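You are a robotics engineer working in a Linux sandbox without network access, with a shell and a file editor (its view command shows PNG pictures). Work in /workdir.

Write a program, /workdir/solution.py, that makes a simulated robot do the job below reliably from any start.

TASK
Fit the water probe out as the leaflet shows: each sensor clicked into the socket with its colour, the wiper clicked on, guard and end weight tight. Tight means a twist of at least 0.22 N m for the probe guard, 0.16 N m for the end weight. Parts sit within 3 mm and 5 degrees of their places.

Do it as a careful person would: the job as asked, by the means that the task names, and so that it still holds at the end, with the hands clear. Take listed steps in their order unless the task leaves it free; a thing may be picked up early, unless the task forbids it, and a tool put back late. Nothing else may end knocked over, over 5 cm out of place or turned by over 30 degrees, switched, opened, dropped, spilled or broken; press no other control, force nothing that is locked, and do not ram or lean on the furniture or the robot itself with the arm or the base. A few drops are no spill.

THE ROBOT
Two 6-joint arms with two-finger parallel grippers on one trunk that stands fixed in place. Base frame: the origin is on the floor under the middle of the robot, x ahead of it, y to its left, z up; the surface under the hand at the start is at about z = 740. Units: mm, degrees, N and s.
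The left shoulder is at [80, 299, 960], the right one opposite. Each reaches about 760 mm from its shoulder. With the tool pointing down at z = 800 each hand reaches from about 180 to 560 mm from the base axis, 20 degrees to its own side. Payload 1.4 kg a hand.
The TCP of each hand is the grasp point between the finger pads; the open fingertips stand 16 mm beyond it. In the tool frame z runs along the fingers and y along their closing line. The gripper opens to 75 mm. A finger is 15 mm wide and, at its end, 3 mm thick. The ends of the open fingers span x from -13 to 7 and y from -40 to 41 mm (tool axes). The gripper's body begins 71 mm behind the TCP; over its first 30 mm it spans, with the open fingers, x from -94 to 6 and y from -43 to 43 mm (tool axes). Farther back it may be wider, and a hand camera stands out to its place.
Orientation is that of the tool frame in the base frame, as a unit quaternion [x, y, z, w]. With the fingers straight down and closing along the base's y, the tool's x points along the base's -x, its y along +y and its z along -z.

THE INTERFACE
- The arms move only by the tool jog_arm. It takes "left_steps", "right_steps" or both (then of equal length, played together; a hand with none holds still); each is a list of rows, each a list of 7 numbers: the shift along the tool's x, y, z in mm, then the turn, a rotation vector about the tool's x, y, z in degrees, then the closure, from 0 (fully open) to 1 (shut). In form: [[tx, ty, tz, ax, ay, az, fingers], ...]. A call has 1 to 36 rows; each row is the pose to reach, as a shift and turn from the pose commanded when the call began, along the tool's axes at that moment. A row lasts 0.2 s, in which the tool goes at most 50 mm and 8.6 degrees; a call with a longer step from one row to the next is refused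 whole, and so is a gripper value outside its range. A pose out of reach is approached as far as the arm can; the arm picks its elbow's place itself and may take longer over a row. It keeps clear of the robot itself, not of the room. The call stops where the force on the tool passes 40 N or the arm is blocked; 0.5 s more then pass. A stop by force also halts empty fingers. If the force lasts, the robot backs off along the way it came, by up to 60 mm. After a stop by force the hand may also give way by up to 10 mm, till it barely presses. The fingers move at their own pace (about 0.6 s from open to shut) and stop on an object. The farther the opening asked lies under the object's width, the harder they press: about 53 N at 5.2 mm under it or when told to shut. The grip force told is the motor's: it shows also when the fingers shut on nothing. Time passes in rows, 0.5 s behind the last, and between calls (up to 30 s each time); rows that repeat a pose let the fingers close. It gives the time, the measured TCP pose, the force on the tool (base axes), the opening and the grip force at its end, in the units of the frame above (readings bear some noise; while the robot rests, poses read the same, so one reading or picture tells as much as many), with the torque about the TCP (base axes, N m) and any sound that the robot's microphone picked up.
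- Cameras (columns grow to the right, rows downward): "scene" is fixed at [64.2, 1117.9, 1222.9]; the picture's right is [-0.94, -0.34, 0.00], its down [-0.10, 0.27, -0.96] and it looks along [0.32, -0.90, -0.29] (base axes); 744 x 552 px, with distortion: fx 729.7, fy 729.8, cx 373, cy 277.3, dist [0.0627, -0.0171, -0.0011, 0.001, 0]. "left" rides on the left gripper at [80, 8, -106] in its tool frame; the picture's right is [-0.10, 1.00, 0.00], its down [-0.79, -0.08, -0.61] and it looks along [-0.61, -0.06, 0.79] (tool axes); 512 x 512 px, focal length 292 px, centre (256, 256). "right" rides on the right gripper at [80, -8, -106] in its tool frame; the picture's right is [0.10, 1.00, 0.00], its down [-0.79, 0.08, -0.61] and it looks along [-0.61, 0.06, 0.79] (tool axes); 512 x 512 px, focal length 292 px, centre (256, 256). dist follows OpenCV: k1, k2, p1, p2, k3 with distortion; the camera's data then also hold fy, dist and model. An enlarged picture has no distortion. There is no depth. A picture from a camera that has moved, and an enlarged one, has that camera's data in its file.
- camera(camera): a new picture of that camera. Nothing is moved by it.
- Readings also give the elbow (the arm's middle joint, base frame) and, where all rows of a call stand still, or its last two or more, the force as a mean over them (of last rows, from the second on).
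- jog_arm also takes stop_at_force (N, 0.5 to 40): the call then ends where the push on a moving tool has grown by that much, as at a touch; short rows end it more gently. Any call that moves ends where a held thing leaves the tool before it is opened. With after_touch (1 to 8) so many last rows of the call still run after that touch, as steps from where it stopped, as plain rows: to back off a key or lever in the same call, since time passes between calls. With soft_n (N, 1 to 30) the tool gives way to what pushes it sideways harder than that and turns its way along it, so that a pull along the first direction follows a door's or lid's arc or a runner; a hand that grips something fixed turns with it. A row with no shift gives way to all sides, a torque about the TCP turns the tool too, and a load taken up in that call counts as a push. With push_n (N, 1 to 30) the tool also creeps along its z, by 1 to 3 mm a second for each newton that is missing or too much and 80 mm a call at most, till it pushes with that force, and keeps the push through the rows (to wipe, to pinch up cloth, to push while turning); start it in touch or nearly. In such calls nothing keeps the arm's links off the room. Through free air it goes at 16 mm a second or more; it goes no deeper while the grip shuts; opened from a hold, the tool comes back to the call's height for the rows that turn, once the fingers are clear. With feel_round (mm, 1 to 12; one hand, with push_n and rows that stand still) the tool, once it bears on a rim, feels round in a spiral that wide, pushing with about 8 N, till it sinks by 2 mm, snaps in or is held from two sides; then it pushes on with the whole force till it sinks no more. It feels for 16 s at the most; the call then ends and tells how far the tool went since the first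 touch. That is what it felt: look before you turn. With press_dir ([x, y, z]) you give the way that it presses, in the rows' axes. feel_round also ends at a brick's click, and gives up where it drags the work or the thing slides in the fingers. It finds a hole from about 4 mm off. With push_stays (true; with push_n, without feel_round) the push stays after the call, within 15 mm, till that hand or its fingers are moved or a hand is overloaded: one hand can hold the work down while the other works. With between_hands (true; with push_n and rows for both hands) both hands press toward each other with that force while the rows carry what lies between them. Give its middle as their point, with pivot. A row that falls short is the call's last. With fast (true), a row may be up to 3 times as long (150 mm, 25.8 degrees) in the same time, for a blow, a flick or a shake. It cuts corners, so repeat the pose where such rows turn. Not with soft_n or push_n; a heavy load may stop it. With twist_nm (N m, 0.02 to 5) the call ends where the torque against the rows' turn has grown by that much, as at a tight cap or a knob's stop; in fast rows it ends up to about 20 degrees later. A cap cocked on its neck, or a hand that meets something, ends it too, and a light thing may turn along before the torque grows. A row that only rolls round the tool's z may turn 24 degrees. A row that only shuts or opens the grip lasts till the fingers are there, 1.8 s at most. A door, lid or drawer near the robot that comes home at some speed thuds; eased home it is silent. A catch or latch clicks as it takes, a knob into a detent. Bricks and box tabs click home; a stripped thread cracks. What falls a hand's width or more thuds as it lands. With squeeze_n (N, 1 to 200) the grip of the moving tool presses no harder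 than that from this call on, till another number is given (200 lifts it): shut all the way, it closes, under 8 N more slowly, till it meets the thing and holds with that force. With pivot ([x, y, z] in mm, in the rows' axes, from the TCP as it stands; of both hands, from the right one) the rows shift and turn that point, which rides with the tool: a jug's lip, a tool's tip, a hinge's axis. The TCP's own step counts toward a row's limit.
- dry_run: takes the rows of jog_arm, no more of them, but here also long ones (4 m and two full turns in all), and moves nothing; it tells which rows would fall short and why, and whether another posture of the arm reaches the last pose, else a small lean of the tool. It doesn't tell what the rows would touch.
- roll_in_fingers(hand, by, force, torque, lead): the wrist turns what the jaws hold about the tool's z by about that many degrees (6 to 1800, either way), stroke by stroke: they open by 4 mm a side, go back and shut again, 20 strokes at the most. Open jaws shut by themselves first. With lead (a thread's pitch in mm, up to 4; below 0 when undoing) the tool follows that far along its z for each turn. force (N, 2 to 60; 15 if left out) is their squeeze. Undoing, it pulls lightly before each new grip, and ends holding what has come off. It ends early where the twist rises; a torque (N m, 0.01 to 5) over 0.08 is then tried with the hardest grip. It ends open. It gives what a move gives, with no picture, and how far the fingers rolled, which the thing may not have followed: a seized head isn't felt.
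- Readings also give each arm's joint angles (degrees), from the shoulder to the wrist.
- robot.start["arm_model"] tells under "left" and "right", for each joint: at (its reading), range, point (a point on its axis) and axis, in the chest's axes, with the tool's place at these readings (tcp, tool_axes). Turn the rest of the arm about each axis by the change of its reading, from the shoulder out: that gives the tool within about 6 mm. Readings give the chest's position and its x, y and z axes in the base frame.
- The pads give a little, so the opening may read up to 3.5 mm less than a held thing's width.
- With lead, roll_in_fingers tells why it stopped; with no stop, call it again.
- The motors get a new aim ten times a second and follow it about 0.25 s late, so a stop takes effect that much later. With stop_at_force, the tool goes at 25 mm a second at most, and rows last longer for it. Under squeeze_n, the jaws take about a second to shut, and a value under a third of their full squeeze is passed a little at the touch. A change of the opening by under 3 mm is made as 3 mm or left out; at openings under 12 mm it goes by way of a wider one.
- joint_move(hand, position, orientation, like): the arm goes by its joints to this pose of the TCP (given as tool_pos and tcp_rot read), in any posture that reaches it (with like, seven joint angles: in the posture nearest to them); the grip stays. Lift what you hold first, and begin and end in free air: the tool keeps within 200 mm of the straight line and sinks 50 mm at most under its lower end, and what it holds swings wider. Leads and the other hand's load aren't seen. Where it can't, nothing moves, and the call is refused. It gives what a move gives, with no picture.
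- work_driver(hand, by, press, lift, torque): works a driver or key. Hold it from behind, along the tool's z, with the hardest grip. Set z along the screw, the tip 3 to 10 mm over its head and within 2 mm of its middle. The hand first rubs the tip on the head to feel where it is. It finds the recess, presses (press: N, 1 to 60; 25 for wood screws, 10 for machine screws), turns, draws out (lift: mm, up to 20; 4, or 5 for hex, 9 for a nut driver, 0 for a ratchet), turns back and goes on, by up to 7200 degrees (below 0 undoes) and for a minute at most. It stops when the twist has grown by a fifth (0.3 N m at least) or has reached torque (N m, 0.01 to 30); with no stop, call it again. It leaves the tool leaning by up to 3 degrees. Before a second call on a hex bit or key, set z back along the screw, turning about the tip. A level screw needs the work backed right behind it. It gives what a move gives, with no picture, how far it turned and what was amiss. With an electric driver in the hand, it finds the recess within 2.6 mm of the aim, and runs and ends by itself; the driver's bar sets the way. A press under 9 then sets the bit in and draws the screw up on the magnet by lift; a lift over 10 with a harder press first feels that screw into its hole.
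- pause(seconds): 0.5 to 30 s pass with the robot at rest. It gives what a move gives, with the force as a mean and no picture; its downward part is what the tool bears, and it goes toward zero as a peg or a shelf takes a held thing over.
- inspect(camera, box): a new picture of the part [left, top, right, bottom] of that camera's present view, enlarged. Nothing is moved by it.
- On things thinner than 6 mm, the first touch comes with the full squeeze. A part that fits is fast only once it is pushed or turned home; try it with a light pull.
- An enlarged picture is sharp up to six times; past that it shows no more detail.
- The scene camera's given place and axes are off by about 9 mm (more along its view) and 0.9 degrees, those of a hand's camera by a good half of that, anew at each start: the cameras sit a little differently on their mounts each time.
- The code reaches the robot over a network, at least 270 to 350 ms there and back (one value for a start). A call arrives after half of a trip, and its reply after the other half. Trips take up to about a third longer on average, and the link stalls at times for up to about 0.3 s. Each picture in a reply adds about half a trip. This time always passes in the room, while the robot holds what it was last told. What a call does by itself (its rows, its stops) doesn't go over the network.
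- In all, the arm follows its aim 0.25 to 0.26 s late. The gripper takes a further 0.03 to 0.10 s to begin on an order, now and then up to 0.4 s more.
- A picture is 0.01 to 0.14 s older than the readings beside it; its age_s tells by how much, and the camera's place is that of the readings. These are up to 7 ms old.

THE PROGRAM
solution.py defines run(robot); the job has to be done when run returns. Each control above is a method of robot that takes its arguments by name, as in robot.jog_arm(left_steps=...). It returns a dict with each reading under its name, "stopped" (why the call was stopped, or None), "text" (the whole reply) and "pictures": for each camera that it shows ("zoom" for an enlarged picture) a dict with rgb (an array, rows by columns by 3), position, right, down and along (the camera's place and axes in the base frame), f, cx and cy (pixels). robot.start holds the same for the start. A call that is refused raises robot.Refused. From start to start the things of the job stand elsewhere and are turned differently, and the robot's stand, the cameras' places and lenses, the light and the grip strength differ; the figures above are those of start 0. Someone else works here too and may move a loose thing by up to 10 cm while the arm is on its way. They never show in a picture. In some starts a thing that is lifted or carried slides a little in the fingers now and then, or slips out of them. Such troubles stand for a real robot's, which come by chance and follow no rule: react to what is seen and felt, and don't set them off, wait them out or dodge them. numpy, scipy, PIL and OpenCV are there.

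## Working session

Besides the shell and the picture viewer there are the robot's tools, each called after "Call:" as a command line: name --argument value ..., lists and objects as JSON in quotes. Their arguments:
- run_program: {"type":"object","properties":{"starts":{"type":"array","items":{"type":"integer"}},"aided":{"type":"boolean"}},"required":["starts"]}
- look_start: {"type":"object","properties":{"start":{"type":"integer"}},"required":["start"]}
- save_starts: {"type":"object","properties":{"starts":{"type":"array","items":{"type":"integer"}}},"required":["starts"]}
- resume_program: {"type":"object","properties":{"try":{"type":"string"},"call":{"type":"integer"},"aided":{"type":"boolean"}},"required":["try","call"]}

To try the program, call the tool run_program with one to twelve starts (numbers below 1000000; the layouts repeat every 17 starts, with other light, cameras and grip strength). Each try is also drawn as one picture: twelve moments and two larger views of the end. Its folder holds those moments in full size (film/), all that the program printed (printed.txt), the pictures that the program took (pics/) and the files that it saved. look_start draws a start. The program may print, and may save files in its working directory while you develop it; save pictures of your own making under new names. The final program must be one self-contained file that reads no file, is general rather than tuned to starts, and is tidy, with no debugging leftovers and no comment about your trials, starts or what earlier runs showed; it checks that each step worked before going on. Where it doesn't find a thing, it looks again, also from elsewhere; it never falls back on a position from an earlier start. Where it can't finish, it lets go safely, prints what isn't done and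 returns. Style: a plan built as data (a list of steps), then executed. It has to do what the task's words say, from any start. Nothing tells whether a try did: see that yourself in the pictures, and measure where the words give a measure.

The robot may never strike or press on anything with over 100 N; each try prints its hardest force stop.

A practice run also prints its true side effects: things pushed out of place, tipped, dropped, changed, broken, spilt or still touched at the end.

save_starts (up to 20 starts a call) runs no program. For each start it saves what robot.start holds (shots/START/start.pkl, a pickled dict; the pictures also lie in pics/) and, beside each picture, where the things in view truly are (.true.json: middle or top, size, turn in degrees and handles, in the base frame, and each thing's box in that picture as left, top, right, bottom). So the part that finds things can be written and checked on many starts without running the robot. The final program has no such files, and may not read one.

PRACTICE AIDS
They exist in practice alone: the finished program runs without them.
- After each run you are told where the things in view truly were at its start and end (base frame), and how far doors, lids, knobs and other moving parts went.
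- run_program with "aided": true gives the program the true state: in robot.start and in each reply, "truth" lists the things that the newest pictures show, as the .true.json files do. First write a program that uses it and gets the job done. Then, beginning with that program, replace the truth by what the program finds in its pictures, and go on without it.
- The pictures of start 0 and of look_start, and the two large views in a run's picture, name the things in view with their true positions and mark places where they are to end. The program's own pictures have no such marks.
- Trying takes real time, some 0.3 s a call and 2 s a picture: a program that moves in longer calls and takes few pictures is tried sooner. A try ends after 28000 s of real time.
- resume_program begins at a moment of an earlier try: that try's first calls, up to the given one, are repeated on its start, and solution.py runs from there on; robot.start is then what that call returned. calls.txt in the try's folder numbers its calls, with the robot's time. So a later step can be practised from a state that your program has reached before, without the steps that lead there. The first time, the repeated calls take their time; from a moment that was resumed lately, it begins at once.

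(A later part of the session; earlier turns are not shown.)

```bash
cd /workdir && cat src/a_geom.py src/b_shapes.py src/c_parts.py
```

```text
import contextlib
import copy
import functools
import itertools

import cv2
import numpy as np
from scipy.linalg import block_diag
from scipy.optimize import least_squares
from scipy.sparse.csgraph import dijkstra
from scipy.spatial import ConvexHull
from scipy.spatial.transform import Rotation

# ------------------------------------------------------------------ geometry
# A pose is a 4 x 4 matrix; lengths are in mm and angles in degrees.

EX, EY, UP = np.eye(3)


def vec(*values):
    return np.array(values, float)


def norm(v):
    return float(np.linalg.norm(v))


def unit(v):
    return np.asarray(v, float) / max(norm(v), 1e-9)


def heading(azimuth):
    return vec(np.cos(np.radians(azimuth)), np.sin(np.radians(azimuth)), 0)


def azimuth_of(v):
    return float(np.degrees(np.arctan2(v[1], v[0])))


def wrap(angle):
    return (angle + 180) % 360 - 180


def angle_between(a, b):
    return float(np.degrees(np.arccos(np.clip(unit(a) @ unit(b), -1, 1))))


def rotation(rotvec):
    return cv2.Rodrigues(np.radians(np.asarray(rotvec, float)))[0]


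def rotvec_of(matrix):
    return Rotation.from_matrix(matrix[:3, :3]).as_rotvec(degrees=True)


def swing(a, b):
    """The smallest turn that takes direction a to direction b, as a rotation vector."""
    axis = np.cross(a, b)
    if norm(axis) < 1e-6:
        axis = np.cross(a, EX if abs(unit(a)[0]) < 0.9 else EY)
    return unit(axis) * angle_between(a, b)


def pose(position=(0, 0, 0), axes=np.eye(3)):
    result = np.eye(4)
    result[:3, :3], result[:3, 3] = axes, position
    return result


def inv(p):
    return pose(-p[:3, :3].T @ p[:3, 3], p[:3, :3].T)


def apply(p, points):
    return np.asarray(points, float) @ p[:3, :3].T + p[:3, 3]


def shifted(p, shift):
    return pose(shift) @ p


def turned(p, rotvec, about):
    r = rotation(rotvec)
    return pose(about - r @ about, r) @ p


def along(p, z):
    """The point at height z on the z axis of a pose."""
    return p[:3, 3] + z * p[:3, 2]


def line_of(a, b, stride, turn):
    """Poses from a (left out) to b, in steps of no more than stride (mm) and turn (degrees)."""
    shift, rotvec = b[:3, 3] - a[:3, 3], rotvec_of(b @ inv(a))
    count = max(1, int(np.ceil(max(norm(shift) / stride, norm(rotvec) / turn))))
    return [pose(a[:3, 3] + share * shift, rotation(share * rotvec) @ a[:3, :3])
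            for share in np.arange(1, count + 1) / count]


def upright(position, azimuth=0):
    return pose(position, rotation(UP * azimuth))


def pointing(position, axis):
    return pose(position, rotation(swing(UP, axis)))


def pitched(position, azimuth, pitch):
    """A tool pose with a level closing line, the fingers raised from straight down toward the azimuth."""
    z = heading(azimuth) * np.sin(np.radians(pitch)) - UP * np.cos(np.radians(pitch))
    y = heading(azimuth + 90)
    return pose(position, np.column_stack([np.cross(y, z), y, z]))


# ------------------------------------------------------------------ shapes
# A shape holds the edges that a camera can see of a thing, blank points where it sees none, and the solids
# that hide or block.
# An edge's cue is the colour that its inner side has more of; without a cue any contrast counts.

NO_CUE = np.zeros(3)


class Tube:
    """A cylinder along z, hollow if it has a bore."""

    def __init__(self, radius, low, high, at=(0, 0), bore=0):
        self.radius, self.low, self.high, self.at, self.bore = radius, low, high, vec(*at), bore

    def _span(self, start, step, radius):
        p, d = start[:2] - self.at, step[:, :2]
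        a = np.maximum((d * d).sum(1), 1e-9)
        b = d @ p / a
        half = np.sqrt(np.maximum(b * b - (p @ p - radius ** 2) / a, 0))
        return -b - half, -b + half

    def hides(self, eye, points, margin):
        step = points - eye
        dz = np.where(abs(step[:, 2]) < 1e-6, 1e-6, step[:, 2])
        ends = np.sort([(self.low - margin - eye[2]) / dz, (self.high + margin - eye[2]) / dz], axis=0)
        enter, leave = self._span(eye, step, self.radius + margin)
        enter, leave = np.maximum(np.maximum(enter, ends[0]), 0), np.minimum(np.minimum(leave, ends[1]), 1)
        if not self.bore:
            return enter < leave
        bore_in, bore_out = self._span(eye, step, self.bore - margin)
        return (enter < leave) & ((enter < bore_in) | (leave > bore_out))

    def distance(self, points):
        r = np.linalg.norm(points[:, :2] - self.at, axis=1)
        r = np.maximum(r - self.radius, self.bore - r if self.bore else -np.inf)
        z = np.maximum(self.low - points[:, 2], points[:, 2] - self.high)
        return np.hypot(np.maximum(r, 0), np.maximum(z, 0)) + np.minimum(np.maximum(r, z), 0)

    def skin(self):
        return [vec(*self.at, z) + self.radius * heading(azimuth)
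                for z in np.linspace(self.low, self.high, 2 + int((self.high - self.low) / 16))
                for azimuth in range(0, 360, 30 if self.radius > 10 else 90)]


class Hull:
    """The convex hull of some corners."""

    def __init__(self, corners):
        self.corners = np.array(corners, float)
        self.planes = np.unique(ConvexHull(self.corners).equations.round(6), axis=0)

    def hides(self, eye, points, margin):
        height = self.planes[:, :3] @ eye + self.planes[:, 3] - margin
        rate = (points - eye) @ self.planes[:, :3].T
        rate = np.where(abs(rate) < 1e-9, 1e-9, rate)
        cross = -height / rate
        return np.where(rate < 0, cross, 0).max(1).clip(0) < np.where(rate > 0, cross, 1).min(1).clip(None, 1)

    def distance(self, points):
        return (points @ self.planes[:, :3].T + self.planes[:, 3]).max(1)

    def skin(self):
        return self.corners


def box(xs, ys, zs):
    return Hull([(x, y, z) for x in xs for y in ys for z in zs])


class Shape:
    def __init__(self, spacing=1.5):
        self.spacing, self.solids, self.flanks, self.fixed, self.blank = spacing, [], [], [], []

    def _shares(self, length, fewest):
        count = max(fewest, int(length / self.spacing))
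        return (np.arange(count) + 0.5) / count

    def solid(self, solid):
        self.solids.append(solid)
        return self

    def flank(self, radius, low, high, cue=NO_CUE, at=(0, 0)):
        """The two outlines of a cylinder."""
        self.flanks.append((radius, low + (high - low) * self._shares(high - low, 3), vec(*at), cue))
        return self

    def circle(self, radius, z, cue=NO_CUE, inner=(-1, 0), at=(0, 0), facing=0):
        """inner: the (radial, axial) way to the cue's side; facing: 1 for the near half only, -1 for the far."""
        angle = 2 * np.pi * self._shares(2 * np.pi * radius, 20)
        out = np.column_stack([np.cos(angle), np.sin(angle), 0 * angle])
        self.fixed.append(np.column_stack([vec(*at, z) + radius * out, np.cross(UP, out),
                                           inner[0] * out + inner[1] * UP, 0 * out + cue, facing * out]))
        return self

    def line(self, a, b, cue=NO_CUE, inner=UP, facing=(0, 0, 0)):
        a, b = vec(*a), vec(*b)
        share = self._shares(norm(b - a) / 2, 3)[:, None]
        self.fixed.append(np.hstack([a + share * (b - a), 0 * share + np.r_[unit(b - a), inner, cue, facing]]))
        return self

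    def cushion(self, xs, ys, zs, cue=NO_CUE, joined=()):
        """A block with rounded edges, which show only in its outline. joined are the (axis, end) of its faces
        that lie against something else."""
        spans, ways = np.array([xs, ys, zs], float), np.eye(3)
        for k, first, second in itertools.product(range(3), (0, 1), (0, 1)):
            faces = ((k + 1) % 3, first), ((k + 2) % 3, second)
            if not set(faces) & set(joined):
                corner = sum(spans[axis, end] * ways[axis] for axis, end in faces)
                inward = [(1 - 2 * end) * ways[axis] for axis, end in faces]
                for facing in inward:
                    self.line(*(corner + z * ways[k] for z in spans[k] + (0.8, -0.8)), cue, sum(inward), facing)
        return self.solid(box(xs, ys, zs))

    def rectangle(self, xs, ys, z, cue=NO_CUE, middle=(0, 0, 0)):
        corners = [vec(xs[0], ys[0], z), vec(xs[1], ys[0], z), vec(xs[1], ys[1], z), vec(xs[0], ys[1], z)]
        for a, b in zip(corners, corners[1:] + corners[:1]):
            self.line(a, b, cue, unit(middle - (a + b) / 2))
        return self

    def block(self, xs, ys, zs, cue):
        middle = np.mean([xs, ys, zs], axis=1)
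        for x in xs:
            for y in ys:
                self.line((x, y, zs[0]), (x, y, zs[1]), cue, unit(middle - (x, y, middle[2])))
        return self.rectangle(xs, ys, zs[0], cue, middle).rectangle(xs, ys, zs[1], cue, middle).solid(box(xs, ys, zs))

    def hides(self, eye, points, margin):
        hidden = np.zeros(len(points), bool)
        for solid in self.solids:
            hidden |= solid.hides(eye, points, margin)
        return hidden

    def distance(self, points):
        return np.min([solid.distance(points) for solid in self.solids], axis=0)

    @functools.cache
    def skin(self):
        return np.vstack([solid.skin() for solid in self.solids])

    @functools.cache
    def count(self):
        """The number of edge points."""
        return len(self.edges(100 * EX)[0])

    def edges(self, eye):
        """Rows of point, tangent, way to the inner side and cue, and which of them the eye sees."""
        rows = list(self.fixed)
        for radius, heights, at, cue in self.flanks:
            offset = vec(*(eye[:2] - at), 0)
            spread = np.degrees(np.arccos(min(radius / max(norm(offset), 1e-6), 1)))
            for side in (-spread, spread):
                out = heading(azimuth_of(offset) + side)
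                row = np.tile(np.r_[vec(*at, 0) + radius * out, UP, -out, cue, 0, 0, 0], (len(heights), 1))
                row[:, 2] = heights
                rows.append(row)
        rows = np.vstack(rows)
        facing = ((eye - rows[:, :3]) * rows[:, 12:]).sum(1) >= 0
        return rows[:, :12], facing & ~self.hides(eye, rows[:, :3], -0.05)



class Group(Shape):
    """Shapes that are fixed to each other, each given with its pose."""

    def __init__(self, *members):
        self.members = members

    def hides(self, eye, points, margin):
        return np.any([shape.hides(apply(inv(at), eye), apply(inv(at), points), margin)
                       for shape, at in self.members], axis=0)

    def distance(self, points):
        return np.min([shape.distance(apply(inv(at), points)) for shape, at in self.members], axis=0)

    @functools.cache
    def skin(self):
        return np.vstack([apply(at, shape.skin()) for shape, at in self.members])

    def edges(self, eye):
        parts = []
        for shape, at in self.members:
            rows, seen = shape.edges(apply(inv(at), eye))
            turn = at[:3, :3].T
            parts.append(np.hstack([apply(at, rows[:, :3]), rows[:, 3:6] @ turn, rows[:, 6:9] @ turn, rows[:, 9:]])[seen])
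        rows = np.vstack(parts)
        return rows, ~self.hides(eye, rows[:, :3], -0.35)

# ------------------------------------------------------------------ the kit
# Every part has its origin at the foot of its axis, with z up as it is fitted.

TABLE = 740.0
CUES = {"red": unit((2, -1, -1)), "blue": unit((-1, -0.15, 1.15)), "yellow": unit((1, 0.7, -1.7)),
        "green": unit((-1.2, 1.6, -0.4)), "orange": unit((1, 0, -1))}
DARK = unit((-1, -1, -1))
COLOURS = ("blue", "red", "green", "yellow")
PROBE_HEIGHT = 110.0
SOCKETS = {colour: 16.6 * heading(45 + 90 * k)[:2] for k, colour in enumerate(COLOURS)}


def probe_shape(turned_parts=True):
    """The probe in its clamp; the origin is the middle of the face with the sockets."""
    shape = Shape()
    shape.flank(24.5, -23, -12, DARK).circle(24.55, -0.15, DARK, facing=-1).solid(Tube(24.5, -25, -0.3))
    shape.circle(24.5, -25.05, CUES["blue"], (1, -1), facing=1)
    shape.flank(29, -63, -27, CUES["blue"]).circle(29, -64.4, CUES["blue"], (-1, 1), facing=1)
    shape.flank(37.1, -100, -66).circle(37.1, -100.7, facing=1)
    shape.solid(Tube(29, -64.4, -25)).solid(Tube(37.1, -100.7, -64.4))
    if turned_parts:
        for colour, at in SOCKETS.items():
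            shape.circle(7.77, 0, CUES[colour], (-1, 0), at).circle(4.8, 0, CUES[colour], (1, 0), at)
        shape.rectangle((-69.3, 69.3), (-49.7, 49.7), -100.7)
        shape.solid(box((-69.3, 69.3), (-49.7, 49.7), (-110, -100.7))).solid(box((-25, 12), (-58, -30), (-95, -64)))
    return shape


def holder_shape():
    return Shape().block((-115, 115), (-28, 28), (0, 25.7), NO_CUE)


def leaflet_shape():
    """A card that leans back along its y: the lower part of its outline, and its grey panel."""
    shape, up = Shape(4), unit((0, 140, 262))
    for (left, right), (low, high), cue in (((-210, 210), (0, 110), NO_CUE), ((105, 196), (31, 96), DARK)):
        a, b, c, d = (vec(x, -95, 3) + rise * up for x, rise in ((left, high), (left, low), (right, low), (right, high)))
        shape.line(a, b, cue, EX).line(b, c, cue, up).line(c, d, cue, -EX)
    shape.line(d, a, DARK, -up)
    return shape.solid(Hull([(x, y, z) for x in (-209, 209) for y, z in ((-95, 0), (96, 0), (46, 264))]))


def plug_shape():
    """The brass plug at the foot of a sensor or of the wiper shaft."""
    shape = Shape(1.0).flank(3.83, 2, 11.5, CUES["yellow"]).circle(3.72, 0.8, CUES["yellow"], (-1, 1), facing=1)
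    return shape.circle(6, 12, inner=(-1, 1), facing=1).solid(Tube(3.7, 0.8, 12))


def sensor_shape(colour):
    shape, cue = plug_shape(), CUES[colour]
    shape.flank(6, 13, 34).flank(5.92, 35, 69, cue).circle(5.92, 34.3, cue, (-1, 1), facing=1)
    if colour in ("green", "yellow"):
        shape.circle(5.92, 69.7, cue, (0, -1), facing=1).flank(6, 70, 75).solid(Tube(5.9, 69, 78))
    else:
        shape.circle(5.92, 69.4, cue, (-1, -1), facing=-1).solid(Tube(4.2, 69, 78))
    return shape.solid(Tube(5.9, 12, 69))


def shaft_shape():
    shape = plug_shape().flank(6, 13, 92).circle(6, 94, facing=-1).flank(3, 95, 100)
    return shape.solid(Tube(5.95, 12, 94)).solid(Tube(3, 94, 102))


def brush_shape():
    """A hub with an arm along x, under which the bristles hang."""
    shape = Shape(0.7).flank(7, 15.5, 26).circle(7, 14.92, inner=(-1, 1), facing=1).circle(7, 24, DARK, (0, 1), facing=1)
    shape.circle(6.11, 27.95, facing=-1).solid(Tube(6.98, 14.92, 27)).solid(Tube(6.09, 27, 27.95))
    shape.cushion((6, 20.47), (-3.43, 3.43), (16.92, 25.9), joined=[(0, 0)])
    return shape.cushion((10.63, 20.14), (-2.7, 2.7), (0.13, 16.92), joined=[(2, 1)])


def ring_shape():
    shape, cue = Shape(), CUES["orange"]
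    shape.flank(30, 1, 10, cue).circle(30, 0, cue, (-1, 1), facing=1).circle(30, 11, cue, (-1, -1), facing=-1)
    shape.circle(25.3, 1, cue, (1, 1), facing=-1).circle(25.3, 9.9, cue, (1, -1), facing=1)
    return shape.solid(Tube(30, 0, 11, bore=26.5))


def guard_shape():
    """Two bands joined by bars; the top one is the longer and has the narrower bore."""
    shape = Shape().solid(Tube(28.87, 0, 100, bore=25)).solid(Tube(28.87, 100, 132, bore=22))
    for low, high in ((0, 26), (100, 132)):
        shape.flank(28.87, low + 1, high - 1).circle(28.87, low, inner=(-1, 1)).circle(28.87, high, inner=(-1, -1))
    return shape.circle(25, 0).circle(22, 132)


def weight_shape():
    shape = Shape().flank(27.85, 9, 17).circle(27.85, 8.25, inner=(-1, 1)).circle(27.85, 18.3, facing=-1)
    shape.circle(25.9, 20.9).flank(20.45, 1.5, 7).circle(19.1, 0, inner=(-1, 1))
    shape.blank = [radius * heading(azimuth) + 21 * UP for radius in (4, 9, 14) for azimuth in range(0, 360, 30)]
    return shape.solid(Tube(27.82, 8.25, 18.3)).solid(Tube(25.87, 18.3, 20.9)).solid(Tube(19.07, 0, 8.25))


@functools.cache
def finger_shape(gap):
    """The gripper in the tool frame."""
    shape = Shape(0.6)
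    for side in (-1, 1):
        def at(*points):
            return [(x, side * (gap / 2 + y), z) for x, y, z in points]
        shape.line(*at((5.8, 3.22, 13), (5.8, 6.31, -4)), DARK, -side * EY)
        shape.line(*at((6, 6.79, -10), (5.8, 17.79, -36)), DARK, -side * EY)
        shape.line(*at((-7.8, -0.3, 12), (-46, 2.05, -30)), DARK, side * EY)
        shape.line(*at((4.9, 0.6, 15.75), (6.5, 2, 14.06)), DARK, -UP)
        tip = [(x, y, 16) for x in (6, -7) for y in (0, 2.8)]
        knee = [(x, y, -9) for x in (6, -27) for y in (0.5, 6.8)]
        root = [(x, y, -62) for x in (6, -75) for y in (2, 28)]
        shape.solid(Hull(at(*tip, *knee))).solid(Hull(at(*knee, *root)))
    return shape.solid(box((-94, 6), (-45, 45), (-101, -62)))
```

```bash
cd /workdir && cat src/d_vision.py
```

```text
# ------------------------------------------------------------------ fitting shapes to pictures

class Body:
    """A shape at a pose. slack gives how far a fit may shift (mm) and turn (degrees) it, as a
    6 x 6 covariance in base axes; a body without slack stays where it is."""

    def __init__(self, shape, at, slack=None):
        self.shape, self.pose, self.slack = shape, at.copy(), slack


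def slack(shift, turn, axes=np.eye(3)):
    both = np.kron(np.eye(2), axes)
    return both @ np.diag(np.r_[np.ones(3) * shift, np.ones(3) * turn] ** 2) @ both.T


def sample(image, pixels):
    at = pixels.astype(np.float32)
    return cv2.remap(image, at[..., 0], at[..., 1], cv2.INTER_LINEAR, borderMode=cv2.BORDER_REPLICATE)


class View:
    """A picture without distortion, with the camera's pose and the bodies that may hide things in it."""

    def __init__(self, picture):
        self.f, self.centre = picture["f"], vec(picture["cx"], picture["cy"]) - 0.5
        rgb = np.ascontiguousarray(picture["rgb"], np.uint8)
        if picture.get("dist") is not None:
            ideal = np.array([[self.f, 0, self.centre[0]], [0, self.f, self.centre[1]], [0, 0, 1]])
            real = ideal.copy()
            real[1, 1] = picture.get("fy", self.f)
            rgb = cv2.undistort(rgb, real, vec(*picture["dist"]), None, ideal)
        axes = np.column_stack([picture["right"], picture["down"], picture["along"]])
        self.pose = pose(picture["position"], Rotation.from_matrix(axes).as_matrix())
        self.rgb, self.size = rgb, vec(rgb.shape[1], rgb.shape[0])
        self.tone = np.sqrt(rgb.astype(np.float32) + 4) * 12
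        self.blockers, self.slack, self._blurred = [], None, {}

    @property
    def eye(self):
        return self.pose[:3, 3]

    def blurred(self, sigma):
        sigma = max(round(sigma * 2) / 2, 0.8)
        if sigma not in self._blurred:
            self._blurred[sigma] = cv2.GaussianBlur(self.tone, (0, 0), sigma)
        return self._blurred[sigma]

    def paint(self, cue):
        """For each pixel, from 0 to 1, whether it has the cue's colour, taking the table's as neutral."""
        tint = self.rgb / np.median(self.rgb[::4, ::4].reshape(-1, 3), axis=0).clip(20)
        level = tint.mean(2)
        if cue is DARK:
            return np.clip((0.78 - level) / 0.2, 0, 1).astype(np.float32)
        chroma = (tint - level[..., None]) / (level[..., None] + 0.15)
        amount = chroma @ cue
        pure = amount > 0.88 * np.linalg.norm(chroma, axis=2)
        return (pure * np.clip((amount - 0.15) / 0.15, 0, 1)).astype(np.float32)

    def roughness(self, pixels):
        return abs(sample(self.blurred(1), pixels[None]) - sample(self.blurred(2.5), pixels[None]))[0].max(1)

    def is_blank(self, body):
        """Whether the picture shows no edges where the body has none."""
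        blank = body.shape.blank
        return not blank or np.percentile(self.roughness(self.project(apply(body.pose, blank))), 85) < 2.5

    def like_table(self, pixels):
        """Whether the picture is even around each pixel, and about as bright as most of it is."""
        rough = np.max([self.roughness(pixels + step) for step in itertools.product((-4, 0, 4), repeat=2)], axis=0)
        level = sample(self.tone, pixels[None])[0].mean(1) / np.median(self.tone[::4, ::4])
        return (rough < 3) & (abs(level - 1) < 0.15)

    def depth(self, points):
        return (np.asarray(points) - self.eye) @ self.pose[:3, 2]

    def project(self, points):
        local = apply(inv(self.pose), points)
        return self.centre + self.f * local[..., :2] / np.maximum(local[..., 2:], 1)

    def contains(self, pixels, border=3):
        return ((pixels > border) & (pixels < self.size - 1 - border)).all(-1)

    def ray(self, pixel):
        return unit(self.pose[:3, :3] @ np.r_[(pixel - self.centre) / self.f, 1])

    def on_level(self, pixel, z):
        ray = self.ray(pixel)
        return self.eye + ray * (z - self.eye[2]) / min(ray[2], -1e-3)

    def hidden(self, points, bodies=()):
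        hidden = np.zeros(len(points), bool)
        for body in [*self.blockers, *bodies]:
            back = inv(body.pose)
            hidden |= body.shape.hides(apply(back, self.eye), apply(back, points), 0.6)
        return hidden

    def outline(self, body, others=(), whole=False):
        """The body's visible edge points: place, pixel, the picture's direction to the inner side, and cue.
        whole keeps those too that are outside the picture or behind other things."""
        rows, seen = body.shape.edges(apply(inv(body.pose), self.eye))
        rows = rows[seen]
        points, axes = apply(body.pose, rows[:, :3]), body.pose[:3, :3]
        pixels = self.project(points)
        tangent = self.project(points + 0.1 * rows[:, 3:6] @ axes.T) - pixels
        inner = self.project(points + 0.1 * rows[:, 6:9] @ axes.T) - pixels
        length = np.maximum(np.linalg.norm(tangent, axis=1, keepdims=True), 1e-9)
        normal = tangent[:, ::-1] * [1, -1] / length
        normal *= np.where((normal * inner).sum(1, keepdims=True) < 0, -1, 1)
        depth = self.depth(points)
        keep = (depth > 20) & (length[:, 0] * depth > 0.015 * self.f)
        if not whole:
            keep &= self.contains(pixels) & ~self.hidden(points, [other for other in others if other is not body])
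        return points[keep], pixels[keep], normal[keep], rows[keep, 9:]

    def contrast(self, pixels, normal, cues, reach):
        """How strong an edge there is at each offset along each normal."""
        step = max(0.5, reach / 12)
        offsets = np.arange(-np.ceil(reach / step) - 2, np.ceil(reach / step) + 3) * step
        sigma = max(step, 0.8)
        grid = pixels[:, None] + offsets[None, :, None] * normal[:, None]
        profile = np.mean([sample(self.blurred(sigma), grid + aside * normal[:, None, ::-1] * [1, -1])
                           for aside in (-2 * sigma, 0, 2 * sigma)], axis=0)
        slope = (profile[:, 2:] - profile[:, :-2]) * (1.25 * np.hypot(sigma, 0.8) / step)
        strength = np.where(cues.any(1)[:, None], np.einsum("nkc,nc->nk", slope, cues).clip(0),
                            np.linalg.norm(slope, axis=2))
        return offsets[1:-1], strength

    def match(self, pixels, normal, cues, reach):
        """The offset of the likeliest edge along each normal, and how far it can be trusted."""
        offsets, strength = self.contrast(pixels, normal, cues, reach)
        before, here, after = strength[:, :-2], strength[:, 1:-1], strength[:, 2:]
        trust = np.where((here > before) & (here >= after), here ** 2 / (here ** 2 + 14 ** 2), 0)
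        best = (trust * np.exp(-0.7 * (offsets[1:-1] / reach) ** 2)).argmax(1)
        pick = np.arange(len(best)), best
        bend = np.minimum(before[pick] - 2 * here[pick] + after[pick], -1e-6)
        fine = np.clip(0.5 * (before[pick] - after[pick]) / bend, -0.5, 0.5)
        return offsets[1:-1][best] + fine * (offsets[1] - offsets[0]), trust[pick]

    def agreement(self, body, others=(), within=0.5):
        """The share of the body's outline that the picture shows, and the number of points tried."""
        points, pixels, normal, cues = self.outline(body, others)
        if len(points) < 8:
            return 0.0, len(points)
        reach = max(1.2, within * self.f / np.median(self.depth(points)))
        offset, trust = self.match(pixels, normal, cues, 1.5 * reach)
        return float(np.mean((abs(offset) < reach) & (trust > 0.2))), len(points)


def nudged(at, change):
    return shifted(turned(at, change[3:], at[:3, 3]), change[:3])


def fit(views, bodies, reaches=(3, 2, 1.2, 0.7, 0.5, 0.4)):
    """Moves the bodies and views that have slack till the outlines lie on the pictures' edges.
    Each round looks for edges within the next reach (mm). Returns their covariances."""
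    free = [thing for thing in [*bodies, *views] if thing.slack is not None]
    slot = {id(thing): slice(6 * k, 6 * k + 6) for k, thing in enumerate(free)}
    prior = block_diag(*[np.linalg.inv(thing.slack) for thing in free])
    moved, normal_matrix = np.zeros(len(prior)), prior
    for reach in reaches:
        rows, offsets, trusts, scales = [], [], [], []
        for view in views:
            for body in bodies:
                points, pixels, normal, cues = view.outline(body, bodies)
                if len(points) < 4:
                    continue
                depth = view.depth(points)
                span = max(2.0, reach * view.f / np.median(depth))
                offset, trust = view.match(pixels, normal, cues, span)
                slant = -(normal * (pixels - view.centre)).sum(1) / view.f
                pull = np.column_stack([normal, slant]) @ view.pose[:3, :3].T * (view.f / depth)[:, None]
                row = np.zeros((len(points), len(prior)))
                for thing, sign in ((body, 1), (view, -1)):
                    if id(thing) in slot:
                        lever = np.radians(np.cross(points - thing.pose[:3, 3], pull))
                        row[:, slot[id(thing)]] = sign * np.hstack([pull, lever])
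                rows.append(row), offsets.append(offset), trusts.append(trust), scales.append(0 * trust + span)
        if not rows:
            break
        rows, offsets, trusts, scales = (np.concatenate(part) for part in (rows, offsets, trusts, scales))
        change = np.zeros(len(prior))
        for width in (1.0, 0.6, 0.35, 0.25, 0.2):
            weight = trusts / (1 + ((offsets - rows @ change) / (width * scales)) ** 2) ** 2 / (0.4 * scales) ** 2
            normal_matrix = prior + rows.T @ (rows * weight[:, None])
            change = np.linalg.solve(normal_matrix, rows.T @ (weight * offsets) - prior @ moved)
        moved += change
        for thing in free:
            thing.pose = nudged(thing.pose, change[slot[id(thing)]])
    spread = np.linalg.inv(normal_matrix)
    return [spread[slot[id(thing)], slot[id(thing)]] for thing in free]


def slide(view, body, radius, others=()):
    """The sideways shift of the body, within radius (mm), at which its outline suits the picture best."""
    points, pixels, normal, cues = view.outline(body, others)
    if len(points) < 8:
        return np.zeros(3)
    depth = np.median(view.depth(points))
    span = radius * view.f / depth
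    step = max(1.0, span / 28)
    shifts = np.mgrid[-28:29, -28:29].reshape(2, -1).T * span / 28
    some = slice(None, None, 1 + len(points) // 160)
    scores = edge_score(view, pixels[None, some] + shifts[:, None], normal[None, some], cues[some], step).mean(1)
    best = shifts[(scores * np.exp(-0.15 * (shifts ** 2).sum(1) / span ** 2)).argmax()]
    return view.pose[:3, :2] @ best * depth / view.f


def edge_score(view, pixels, normal, cues, sigma):
    """The edge strength, from 0 to 1, for each trial (first axis) under each of its points (second axis)."""
    sigma = max(sigma, 1.0)
    sides = [sample(view.blurred(sigma), pixels + 1.5 * sigma * aside)
             for aside in (normal, -normal, normal[..., ::-1] * [1, -1], normal[..., ::-1] * [-1, 1])]
    across, lengthwise = sides[0] - sides[1], sides[2] - sides[3]
    strength = np.where(cues.any(-1), (across * cues).sum(-1), np.linalg.norm(across, axis=-1))
    strength = (strength - np.linalg.norm(lengthwise, axis=-1)).clip(0)
    return strength / (strength + 12) * view.contains(pixels)


def settle(view, body, radius, others=(), depths=(0,)):
    """Finds the body within radius (mm) of its pose, trying each of the depths. Returns the agreement."""
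    fixed = [Body(other.shape, other.pose) for other in others]
    ray = unit(body.pose[:3, 3] - view.eye)
    trials = []
    for depth in depths:
        trial = Body(body.shape, shifted(body.pose, depth * ray), body.slack)
        trial.pose = shifted(trial.pose, slide(view, trial, radius, fixed))
        seen = copy.copy(view)
        seen.blockers = view.blockers + fixed
        fit([seen], [trial], [r for r in (4, 3, 2.2, 1.5, 1, 0.7, 0.5, 0.4) if r < max(1.6, radius / 3)])
        trials.append((view.agreement(trial, fixed)[0], trial.pose))
    score, body.pose = max(trials, key=lambda trial: trial[0])
    return score



def scan(view, shape, rests, middle, radius, grain, cue=None):
    """Poses with their scores, the likeliest first, of a shape that lies on the table within radius (mm) of middle,
    in one of the rest poses. With a cue, only the outline of the patches of that colour counts."""
    cell = 12 * grain
    steps = np.arange(-np.ceil(radius / cell - 0.5), np.ceil(radius / cell - 0.5) + 1) * cell
    shifts = np.array([(x, y, 0) for x in range(-6, 6) for y in range(-6, 6)]) * grain
    paint = None if cue is None else cv2.GaussianBlur(view.paint(cue), (0, 0), 0.3 * grain * view.f / 500)
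    found = []
    for spot in (vec(middle[0] + x, middle[1] + y, 0) for x in steps for y in steps
                 if np.hypot(x, y) < radius + cell / 2):
        centre = spot + UP * TABLE
        scale = view.f / max(view.depth(centre), 1)
        if view.depth(centre) < 60 or not view.contains(view.project(centre), -cell * scale):
            continue
        for rest in rests:
            at = shifted(rest, spot)
            points, _, normal, cues = view.outline(Body(shape, at), whole=True)
            chosen = np.ones(len(points), bool) if cue is None or cue is DARK else cues @ cue > 0.99
            if cue is DARK:
                beyond = view.eye + 3 * (points - 3 * normal @ view.pose[:3, :2].T - view.eye)
                chosen &= ~shape.hides(apply(inv(at), view.eye), apply(inv(at), beyond), 0)
            chosen = np.flatnonzero(chosen)[::1 + chosen.sum() // 56]
            if len(chosen) < 8 or len(points) < 0.25 * shape.count():
                continue
            trials = view.project(points[chosen] + shifts[:, None])
            if cue is None:
                values = edge_score(view, trials, normal[None, chosen], cues[chosen], 0.5 * grain * scale)
            else:
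                aside = 0.6 * grain * scale * normal[chosen]
                inner = sample(paint, trials + aside) * view.contains(trials)
                if inner.max() < 0.3:
                    break
                values = inner - sample(paint, trials - aside) * view.contains(trials)
            best = values.mean(1).argmax()
            shown = ~view.hidden(points[chosen] + shifts[best])
            found.append((float((values[best] * shown).mean()), shifted(at, shifts[best])))
    tried = []
    for score, at in sorted(found, key=lambda trial: -trial[0]):
        centre = apply(at, shape.skin().mean(0))
        if all(norm(centre - other) > 4 * grain for other in tried):
            tried.append(centre)
            yield score, at
```

```bash
cd /workdir && cat src/e_arm.py src/f_room.py
```

```text
# ------------------------------------------------------------------ arms

UPPER_ARM, FOREARM, WRIST_LINK = 264.0, 252.2, 74.0
WRIST_IN_TOOL = vec(-44, 0, -166)
STIFFNESS = vec(6, 6.9, 6, 0.35, 0.25, 0.16)
OFFSET_SPREAD = vec(0.3, 0.8, 1, 2.5, 2.5, 2.5, 10, 10)


def arm_base(side):
    return vec(60, 300 * side, 960)


def arm_posture(side, tools, offsets=np.zeros(6)):
    """For each tool pose, how many degrees the joints keep from their limits (below 0: out of reach),
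    and the places of shoulder, elbow, wrist pitch joint and wrist."""
    def dot(a, b):
        return (a * b).sum(1)

    tools = np.reshape(tools, (-1, 4, 4))
    wrist, fingers = tools[:, :3, :3] @ WRIST_IN_TOOL + tools[:, :3, 3], tools[:, :3, 2]
    out = (wrist - arm_base(side)) * (1, 1, 0)
    out /= np.linalg.norm(out, axis=1, keepdims=True)
    across = np.cross(UP, out)
    yaw = np.arcsin(dot(fingers, across).clip(-0.9999, 0.9999))
    link = (fingers - np.sin(yaw)[:, None] * across) / np.cos(yaw)[:, None]
    level_x = np.cross(across, link)
    roll = np.arctan2(dot(np.cross(level_x, tools[:, :3, 0]), fingers), dot(level_x, tools[:, :3, 0]))
    shoulder, joint = arm_base(side) + 20 * out, wrist - WRIST_LINK * link
    span, rise = dot(joint - shoulder, out), (joint - shoulder)[:, 2]
    cosine = (span ** 2 + rise ** 2 - UPPER_ARM ** 2 - FOREARM ** 2) / (2 * UPPER_ARM * FOREARM)
    bend = np.arccos(cosine.clip(-1, 1))
    lean = np.arctan2(span, rise) - np.arctan2(FOREARM * np.sin(bend), UPPER_ARM + FOREARM * np.cos(bend))
    elbow = shoulder + UPPER_ARM * (out * np.sin(lean)[:, None] + UP * np.cos(lean)[:, None])
    pitch = np.arctan2(dot(link, out), link[:, 2]) - lean - bend
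    azimuth, lean, bend, pitch, yaw, roll = np.degrees([np.arctan2(out[:, 1], out[:, 0]), lean, bend, pitch, yaw, roll])
    spare = np.array([120 - abs(azimuth), lean + 45, np.minimum(bend - 12, 157 - bend),
                      88 - abs(wrap(pitch - 13.76)), 80 - abs(yaw), 118 - abs(roll)]) - abs(offsets[:6, None])
    return np.minimum(spare.min(0), 1000 * (1 - cosine) - 12), (shoulder, elbow, joint, wrist)


def joint_lines(side, tool):
    """A point on each joint's axis, and the axes, from the shoulder out."""
    shoulder, elbow, joint, wrist = (place[0] for place in arm_posture(side, tool)[1])
    across = unit(np.cross(UP, shoulder - arm_base(side)))
    return (np.array([arm_base(side), shoulder, elbow, joint, wrist, wrist]),
            np.array([UP, across, across, across, np.cross(unit(wrist - joint), across), tool[:3, 2]]))


def jacobian(side, tool, point):
    """How a point that rides with the tool shifts (mm) and turns (degrees) for a degree of each joint."""
    places, axes = joint_lines(side, tool)
    return np.hstack([np.radians(np.cross(axes, point - places)), axes]).T


def give(side, tool, force):
    """How the command has to lead the tool (shift and turn) for the soft joints to push with this force."""
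    moves = jacobian(side, tool, tool[:3, 3])
    return moves @ (np.degrees(moves[:3].T @ force) / 1000 / STIFFNESS)


class Trouble(Exception):
    """A step did not work out."""


class Hand:
    """One arm with its gripper and camera. offsets are what the joints and the base's x and y truly have more
    than they read; mount corrects the camera's place on the fingers; aim is the commanded pose; load names what the
    fingers hold, held is its pose in the tool frame and width the opening that it left them."""

    def __init__(self, link, name):
        self.link, self.name, self.side = link, name, 1 if name == "left" else -1
        self.closure, self.mount, self.offsets = 0.0, np.eye(4), np.zeros(8)
        self.aim, self.sightings = self.tool, []
        self.load, self.held, self.grip, self.origin, self.width = None, None, None, None, 0

    def read(self, key):
        return self.link.reading[f"{self.name}_{key}"]

    @property
    def tool_as_read(self):
        return pose(self.read("tool_pos"), Rotation.from_quat(self.read("tcp_rot")).as_matrix())

    @property
    def tool(self):
        return self.truly(self.tool_as_read)

    def truly(self, tool):
        for place, axis, offset in reversed([*zip(*joint_lines(self.side, tool), self.offsets)]):
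            tool = turned(tool, offset * axis, place)
        return shifted(tool, (*self.offsets[6:], 0))

    def as_read(self, tool):
        read = tool
        for _ in range(3):
            read = read @ inv(self.truly(read)) @ tool
        return read

    @property
    def gap(self):
        return self.read("finger_gap")

    @property
    def force(self):
        return vec(*self.read("wrist_force"))

    @property
    def load_pose(self):
        return self.tool @ self.held

    def height_over(self, seat):
        return (inv(seat) @ self.load_pose)[2, 3]

    def off(self, seat):
        """How far the load is beside its seat's axis, at its foot or its middle, and how far above the seat."""
        foot, middle = apply(inv(seat) @ self.load_pose, [(0, 0, 0), KINDS[self.load].middle * UP])
        return max(norm(foot[:2]), norm(middle[:2]) - 2), foot[2]

    def twist_about(self, point):
        """The torque (N m) on the tool about the vertical through the point."""
        return self.read("wrist_torque")[2] + np.cross(self.tool[:3, 3] - point, self.force)[2] / 1000

    def send(self, path, **options):
        """One call through these commanded poses. Returns why it ended short, or None."""
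        back = inv(self.as_read(self.aim))
        steps = [back @ self.as_read(goal) for goal in path]
        rows = [[float(x) for x in (*step[:3, 3], *rotvec_of(step), self.closure)] for step in steps]
        reply = self.link.call("jog_arm", **{f"{self.name}_steps": rows}, **options)
        stopped = reply["stopped"] or ("out of reach" if "out of reach" in reply["text"] else None)
        self.aim = self.tool if stopped else path[-1]
        if self.load and self.gap < 0.6 * self.width:
            name, self.load = self.load, None
            raise Trouble(f"the {name} slipped out of the fingers")
        return stopped

    def move(self, *goals, stride=30, turn=7, rest=0, **options):
        """Takes the command through these poses."""
        path = [step for a, b in zip((self.aim, *goals), goals) for step in line_of(a, b, stride, turn)]
        path += path[-1:] * rest
        for first in range(0, len(path), 36):
            stopped = self.send(path[first:first + 36], **options)
            if stopped:
                return stopped
        return None

    def go(self, *goals, **options):
        """Takes the unloaded tool through these poses, making up for how it trails the command."""
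        self.aim = self.tool
        return self.move(*goals, **options)

    def ease_off(self):
        """Takes the command back to the tool, which then barely presses."""
        self.move(shifted(self.tool, -1.5 * UP), stride=10)

    def set_gap(self, gap, **options):
        self.closure = float(np.clip(1 - gap / 75, 0, 1))
        return self.move(self.aim, rest=1, **options)

    def view(self, around, border=8):
        """A picture from this hand, enlarged to the given points."""
        return self.placed(self.link.zoom(self.name, self.lens(), around, border))

    def wide_view(self):
        """The half of the picture that the fingers leave free, at twice the detail."""
        width, height = (int(x) for x in self.lens().size)
        halves = [self.link.call("inspect", camera=self.name, box=[left, 0, left + width // 2, height // 2])
                  ["pictures"]["zoom"] for left in (0, width // 2)]
        left, right = (half["rgb"].astype(float) for half in halves)
        gain = np.median((left[:, -2:] + 1) / (right[:, :2] + 1), axis=(0, 1))
        return self.placed(View({**halves[0], "rgb": np.hstack([left, right * gain]).clip(0, 255)}))

    def placed(self, view):
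        lens = self.lens()
        view.pose, view.blockers = lens.pose, lens.blockers
        return view

    def lens(self, tool=None):
        """The start picture's camera, put where the camera is now or would be at this tool pose."""
        view, tool = copy.copy(self.link.first_views[self.name]), self.tool if tool is None else tool
        view.pose = tool @ self.mount @ self.link.first_mounts[self.name]
        view.blockers = [Body(finger_shape(round(self.gap)), tool)]
        return view

    def measure_mount(self):
        """Corrects the camera's place by where it sees the fingers. Returns the agreement."""
        view = self.view(apply(self.tool, [(0, y, z) for y in (-48, 48) for z in (-35, 25)]))
        view.blockers = []
        fingers = Body(finger_shape(self.gap), self.tool, slack(8, 0.3))
        score = settle(view, fingers, 16, depths=(-18, -12, -6, 0, 6, 12, 18))
        if score > 0.6:
            self.mount = inv(fingers.pose) @ self.tool @ self.mount
        return score


class Link:
    """The robot's interface, with its latest readings."""

    def __init__(self, robot):
        self.robot, self.reading, self.sounds = robot, robot.start, ""
        self.first_views = {name: View(picture) for name, picture in robot.start["pictures"].items()}
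        self.hands = [Hand(self, name) for name in ("left", "right")]
        self.first_mounts = {hand.name: inv(hand.tool) @ self.first_views[hand.name].pose for hand in self.hands}

    def call(self, control, **arguments):
        reply = getattr(self.robot, control)(**arguments)
        if "left_tool_pos" in reply:
            self.reading = reply
            self.sounds += str(reply.get("heard", ""))
        return reply

    def heard_click(self):
        """Whether a catch was heard to take, and not to pop open since."""
        return any(sound in self.sounds.rpartition("pop")[2] for sound in ("snap", "click"))

    def heard_pop(self):
        return "pop" in self.sounds and not self.heard_click()

    def reconcile(self, hand, seen):
        """Takes one more sighting of the fixed, upright probe and finds the joint offsets that make all
        sightings agree. Returns the probe's pose."""
        hand.sightings.append((hand.tool_as_read, inv(hand.tool) @ seen))
        probe = upright((*seen[:2, 3], TABLE + PROBE_HEIGHT), azimuth_of(seen[:3, 0]))
        for _ in range(3):
            rows, errors = [], []
            for k, one in enumerate(self.hands):
                for read, relative in one.sightings:
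                    at, row = one.truly(read) @ relative, np.zeros((6, 19))
                    row[:, 8 * k:8 * k + 8] = np.hstack([jacobian(one.side, one.truly(read), at[:3, 3]), np.eye(6, 2)])
                    row[[0, 1, 5], [16, 17, 18]] = -1
                    weight = np.repeat([1, 4], 3) / (0.5 + norm(relative[:3, 3]) / 200)
                    rows.append(weight[:, None] * row)
                    errors.append(weight * np.r_[at[:3, 3] - probe[:3, 3], rotvec_of(at @ inv(probe))])
                rows.append(np.eye(19)[8 * k:8 * k + 8] / OFFSET_SPREAD[:, None])
                errors.append(one.offsets / OFFSET_SPREAD)
            change = np.linalg.lstsq(np.vstack(rows), -np.concatenate(errors), rcond=None)[0]
            probe = nudged(probe, vec(change[16], change[17], 0, 0, 0, change[18]))
            for k, one in enumerate(self.hands):
                one.offsets = one.offsets + change[8 * k:8 * k + 8]
        for one in self.hands:
            one.aim = one.tool
        return probe

    def zoom(self, camera, lens, around, border):
        pixels = lens.project(around).reshape(-1, 2)
        low, high = (np.clip(end, 0, lens.size) for end in (pixels.min(0) - border, pixels.max(0) + border))
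        half = lens.size / 2 * np.clip(((high - low) / lens.size).max(), 1 / 6, 1)
        middle = np.clip((low + high) / 2, half, lens.size - half)
        window = [int(round(x)) for x in (*(middle - half), *(middle + half))]
        return View(self.call("inspect", camera=camera, box=window)["pictures"]["zoom"])



# ------------------------------------------------------------------ moving among the things


def hand_balls(gap):
    """Balls (x, y, z, radius) in the tool frame that cover the fingers, the gripper and its camera."""
    balls = []
    for z in (16, 10, 3, -4, -12, -22, -34, -48, -62):
        depth, thickness = 13 + 0.87 * (16 - z), np.interp(-z, (-16, 9, 62), (2.8, 6.8, 28))
        balls += [(x, side * (gap / 2 + y), z, 0) for x in np.linspace(6, 6 - depth, 3 + int(depth / 30))
                  for y in (0, thickness) for side in (-1, 1)]
    balls += [(x, y, z, 8) for x in np.linspace(2, -90, 5) for y in np.linspace(-42, 42, 5) for z in (-68, -98)]
    balls += [(x, 0, -132 + 0.2 * x, 13) for x in (10, 30, 50)]
    balls += [(x, y, z, 9) for x, z in ((95, -123), (82, -109), (70, -120)) for y in (-20, 20)]
    return np.array(balls + [(84, 0, -111, 13), (-44, 0, -130, 42), (-44, 0, -166, 46)], float)


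def trunk_shape():
    """The robot's own platform with the feet of its arms."""
    shape = Shape().solid(box((-150, 175), (-460, 460), (810, 893)))
    return shape.solid(Tube(60, 893, 1060, (60, 300))).solid(Tube(60, 893, 1060, (60, -300)))


class Room:
    """What stands where, by name."""

    def __init__(self, things):
        self.things = things

    def others(self, *names):
        return [body for name, body in self.things.items() if name not in names]

    def but(self, *names):
        return Room({name: body for name, body in self.things.items() if name not in names})

    def plus(self, name, body):
        return Room({**self.things, name: body})

    def screened(self, point, eyes):
        """For each eye, whether something stands in or close to its line of sight to the point."""
        return np.any([body.shape.hides(apply(inv(body.pose), point), apply(inv(body.pose), eyes), 5)
                       for body in self.things.values()], axis=0)

    def clearance(self, hand, tools, gap, load=None):
        """For each tool pose: how far arm, hand and load (points in the tool frame) keep from the things,
        how far from the table, and the joints' spare degrees."""
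        tools = np.reshape(tools, (-1, 4, 4))
        spare, (_, elbow, joint, wrist) = arm_posture(hand.side, tools, hand.offsets)
        balls = hand_balls(gap)
        if load is not None:
            balls = np.vstack([balls, np.column_stack([load, np.zeros(len(load))])])
        arm = np.stack([(wrist + joint) / 2, *(joint + share * (elbow - joint) for share in (0, 0.2, 0.4, 0.6))], axis=1)
        points = np.hstack([balls[:, :3] @ tools[:, :3, :3].transpose(0, 2, 1) + tools[:, None, :3, 3], arm])
        radii = np.r_[balls[:, 3], np.full(arm.shape[1], 46)]
        room = np.full(points.shape[:2], 99.0)
        for body in self.things.values():
            skin = apply(body.pose, body.shape.skin())
            near = ((points > skin.min(0) - 80) & (points < skin.max(0) + 80)).all(2) & (spare > 0)[:, None]
            if near.any():
                room[near] = np.minimum(room[near], body.shape.distance(apply(inv(body.pose), points[near])))
        return (room - radii).min(1), (points[..., 2] - radii).min(1) - TABLE, spare

    def ease(self, hand, tools, gap, load=None):
        """How comfortable each tool pose is; below 0 it cannot be taken."""
        room, height, spare = self.clearance(hand, tools, gap, load)
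        worst = np.min([room - 1, height - 0.5, spare - 3], axis=0)
        return np.where(worst < 0, worst, np.minimum(3 * np.minimum(room, 6) + 0.5 * np.minimum(spare, 25), 1.5 * spare))

    def route(self, hand, goal, gap, load=None, margin=16):
        """Poses that lead the tool to the goal in straight lines, or None. Away from their ends the lines keep this
        margin (mm) from the things."""
        ends = [hand.tool, goal]
        ways_out = ((30, 0, 0), (70, 0, 0), (130, 0, 0), (20, 60, 0), (80, 80, 0), (160, 90, 0), (40, 60, 75), (40, 60, -75))
        nodes = ends + [shifted(end, lift * UP + back * heading(azimuth_of(arm_base(hand.side) - end[:3, 3]) + aside))
                        for end in ends for lift, back, aside in ways_out]
        nodes += [pitched(arm_base(hand.side) + out * heading(azimuth) + rise * UP, azimuth, pitch)
                  for azimuth in range(-60, 61, 30) for out, rise, pitch in ((300, -30, 20), (320, 110, 50))]
        room, height, spare = self.clearance(hand, nodes, gap, load)
        room = np.minimum(np.minimum(room, height), margin)
        usable = (room > room[:2].min() - 0.5) & (spare > 3)
        usable[:2] = True
        length = np.array([[norm(a[:3, 3] - b[:3, 3]) + 2 * norm(rotvec_of(a @ inv(b))) + 20 for b in nodes]
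                           for a in nodes]) * np.outer(usable, usable)
        checked = set()
        while True:
            before = dijkstra(length, indices=1, return_predecessors=True)[1]
            chain = [0]
            while chain[-1] > 1 or len(chain) == 1:
                chain.append(before[chain[-1]])
            if chain[-1] < 0:
                return None
            for a, b in set(zip(chain, chain[1:])) - checked:
                path = line_of(nodes[a], nodes[b], 8, 3)
                ways = np.linalg.norm(np.array(path)[:, None, :3, 3] - np.array(nodes)[[a, b], :3, 3], axis=2)
                needed = np.minimum((room[[a, b]] + 0.2 * (ways - 40).clip(0)).min(1), margin) - 1.5
                free, above, slack_left = self.clearance(hand, path, gap, load)
                if (np.minimum(free, above) < needed).any() or slack_left.min() < min(2, spare[a] - 1, spare[b] - 1):
                    length[a, b] = length[b, a] = 0
                checked.add((a, b))
            if all(length[a, b] for a, b in zip(chain, chain[1:])):
                return [nodes[k] for k in chain[1:]]
```

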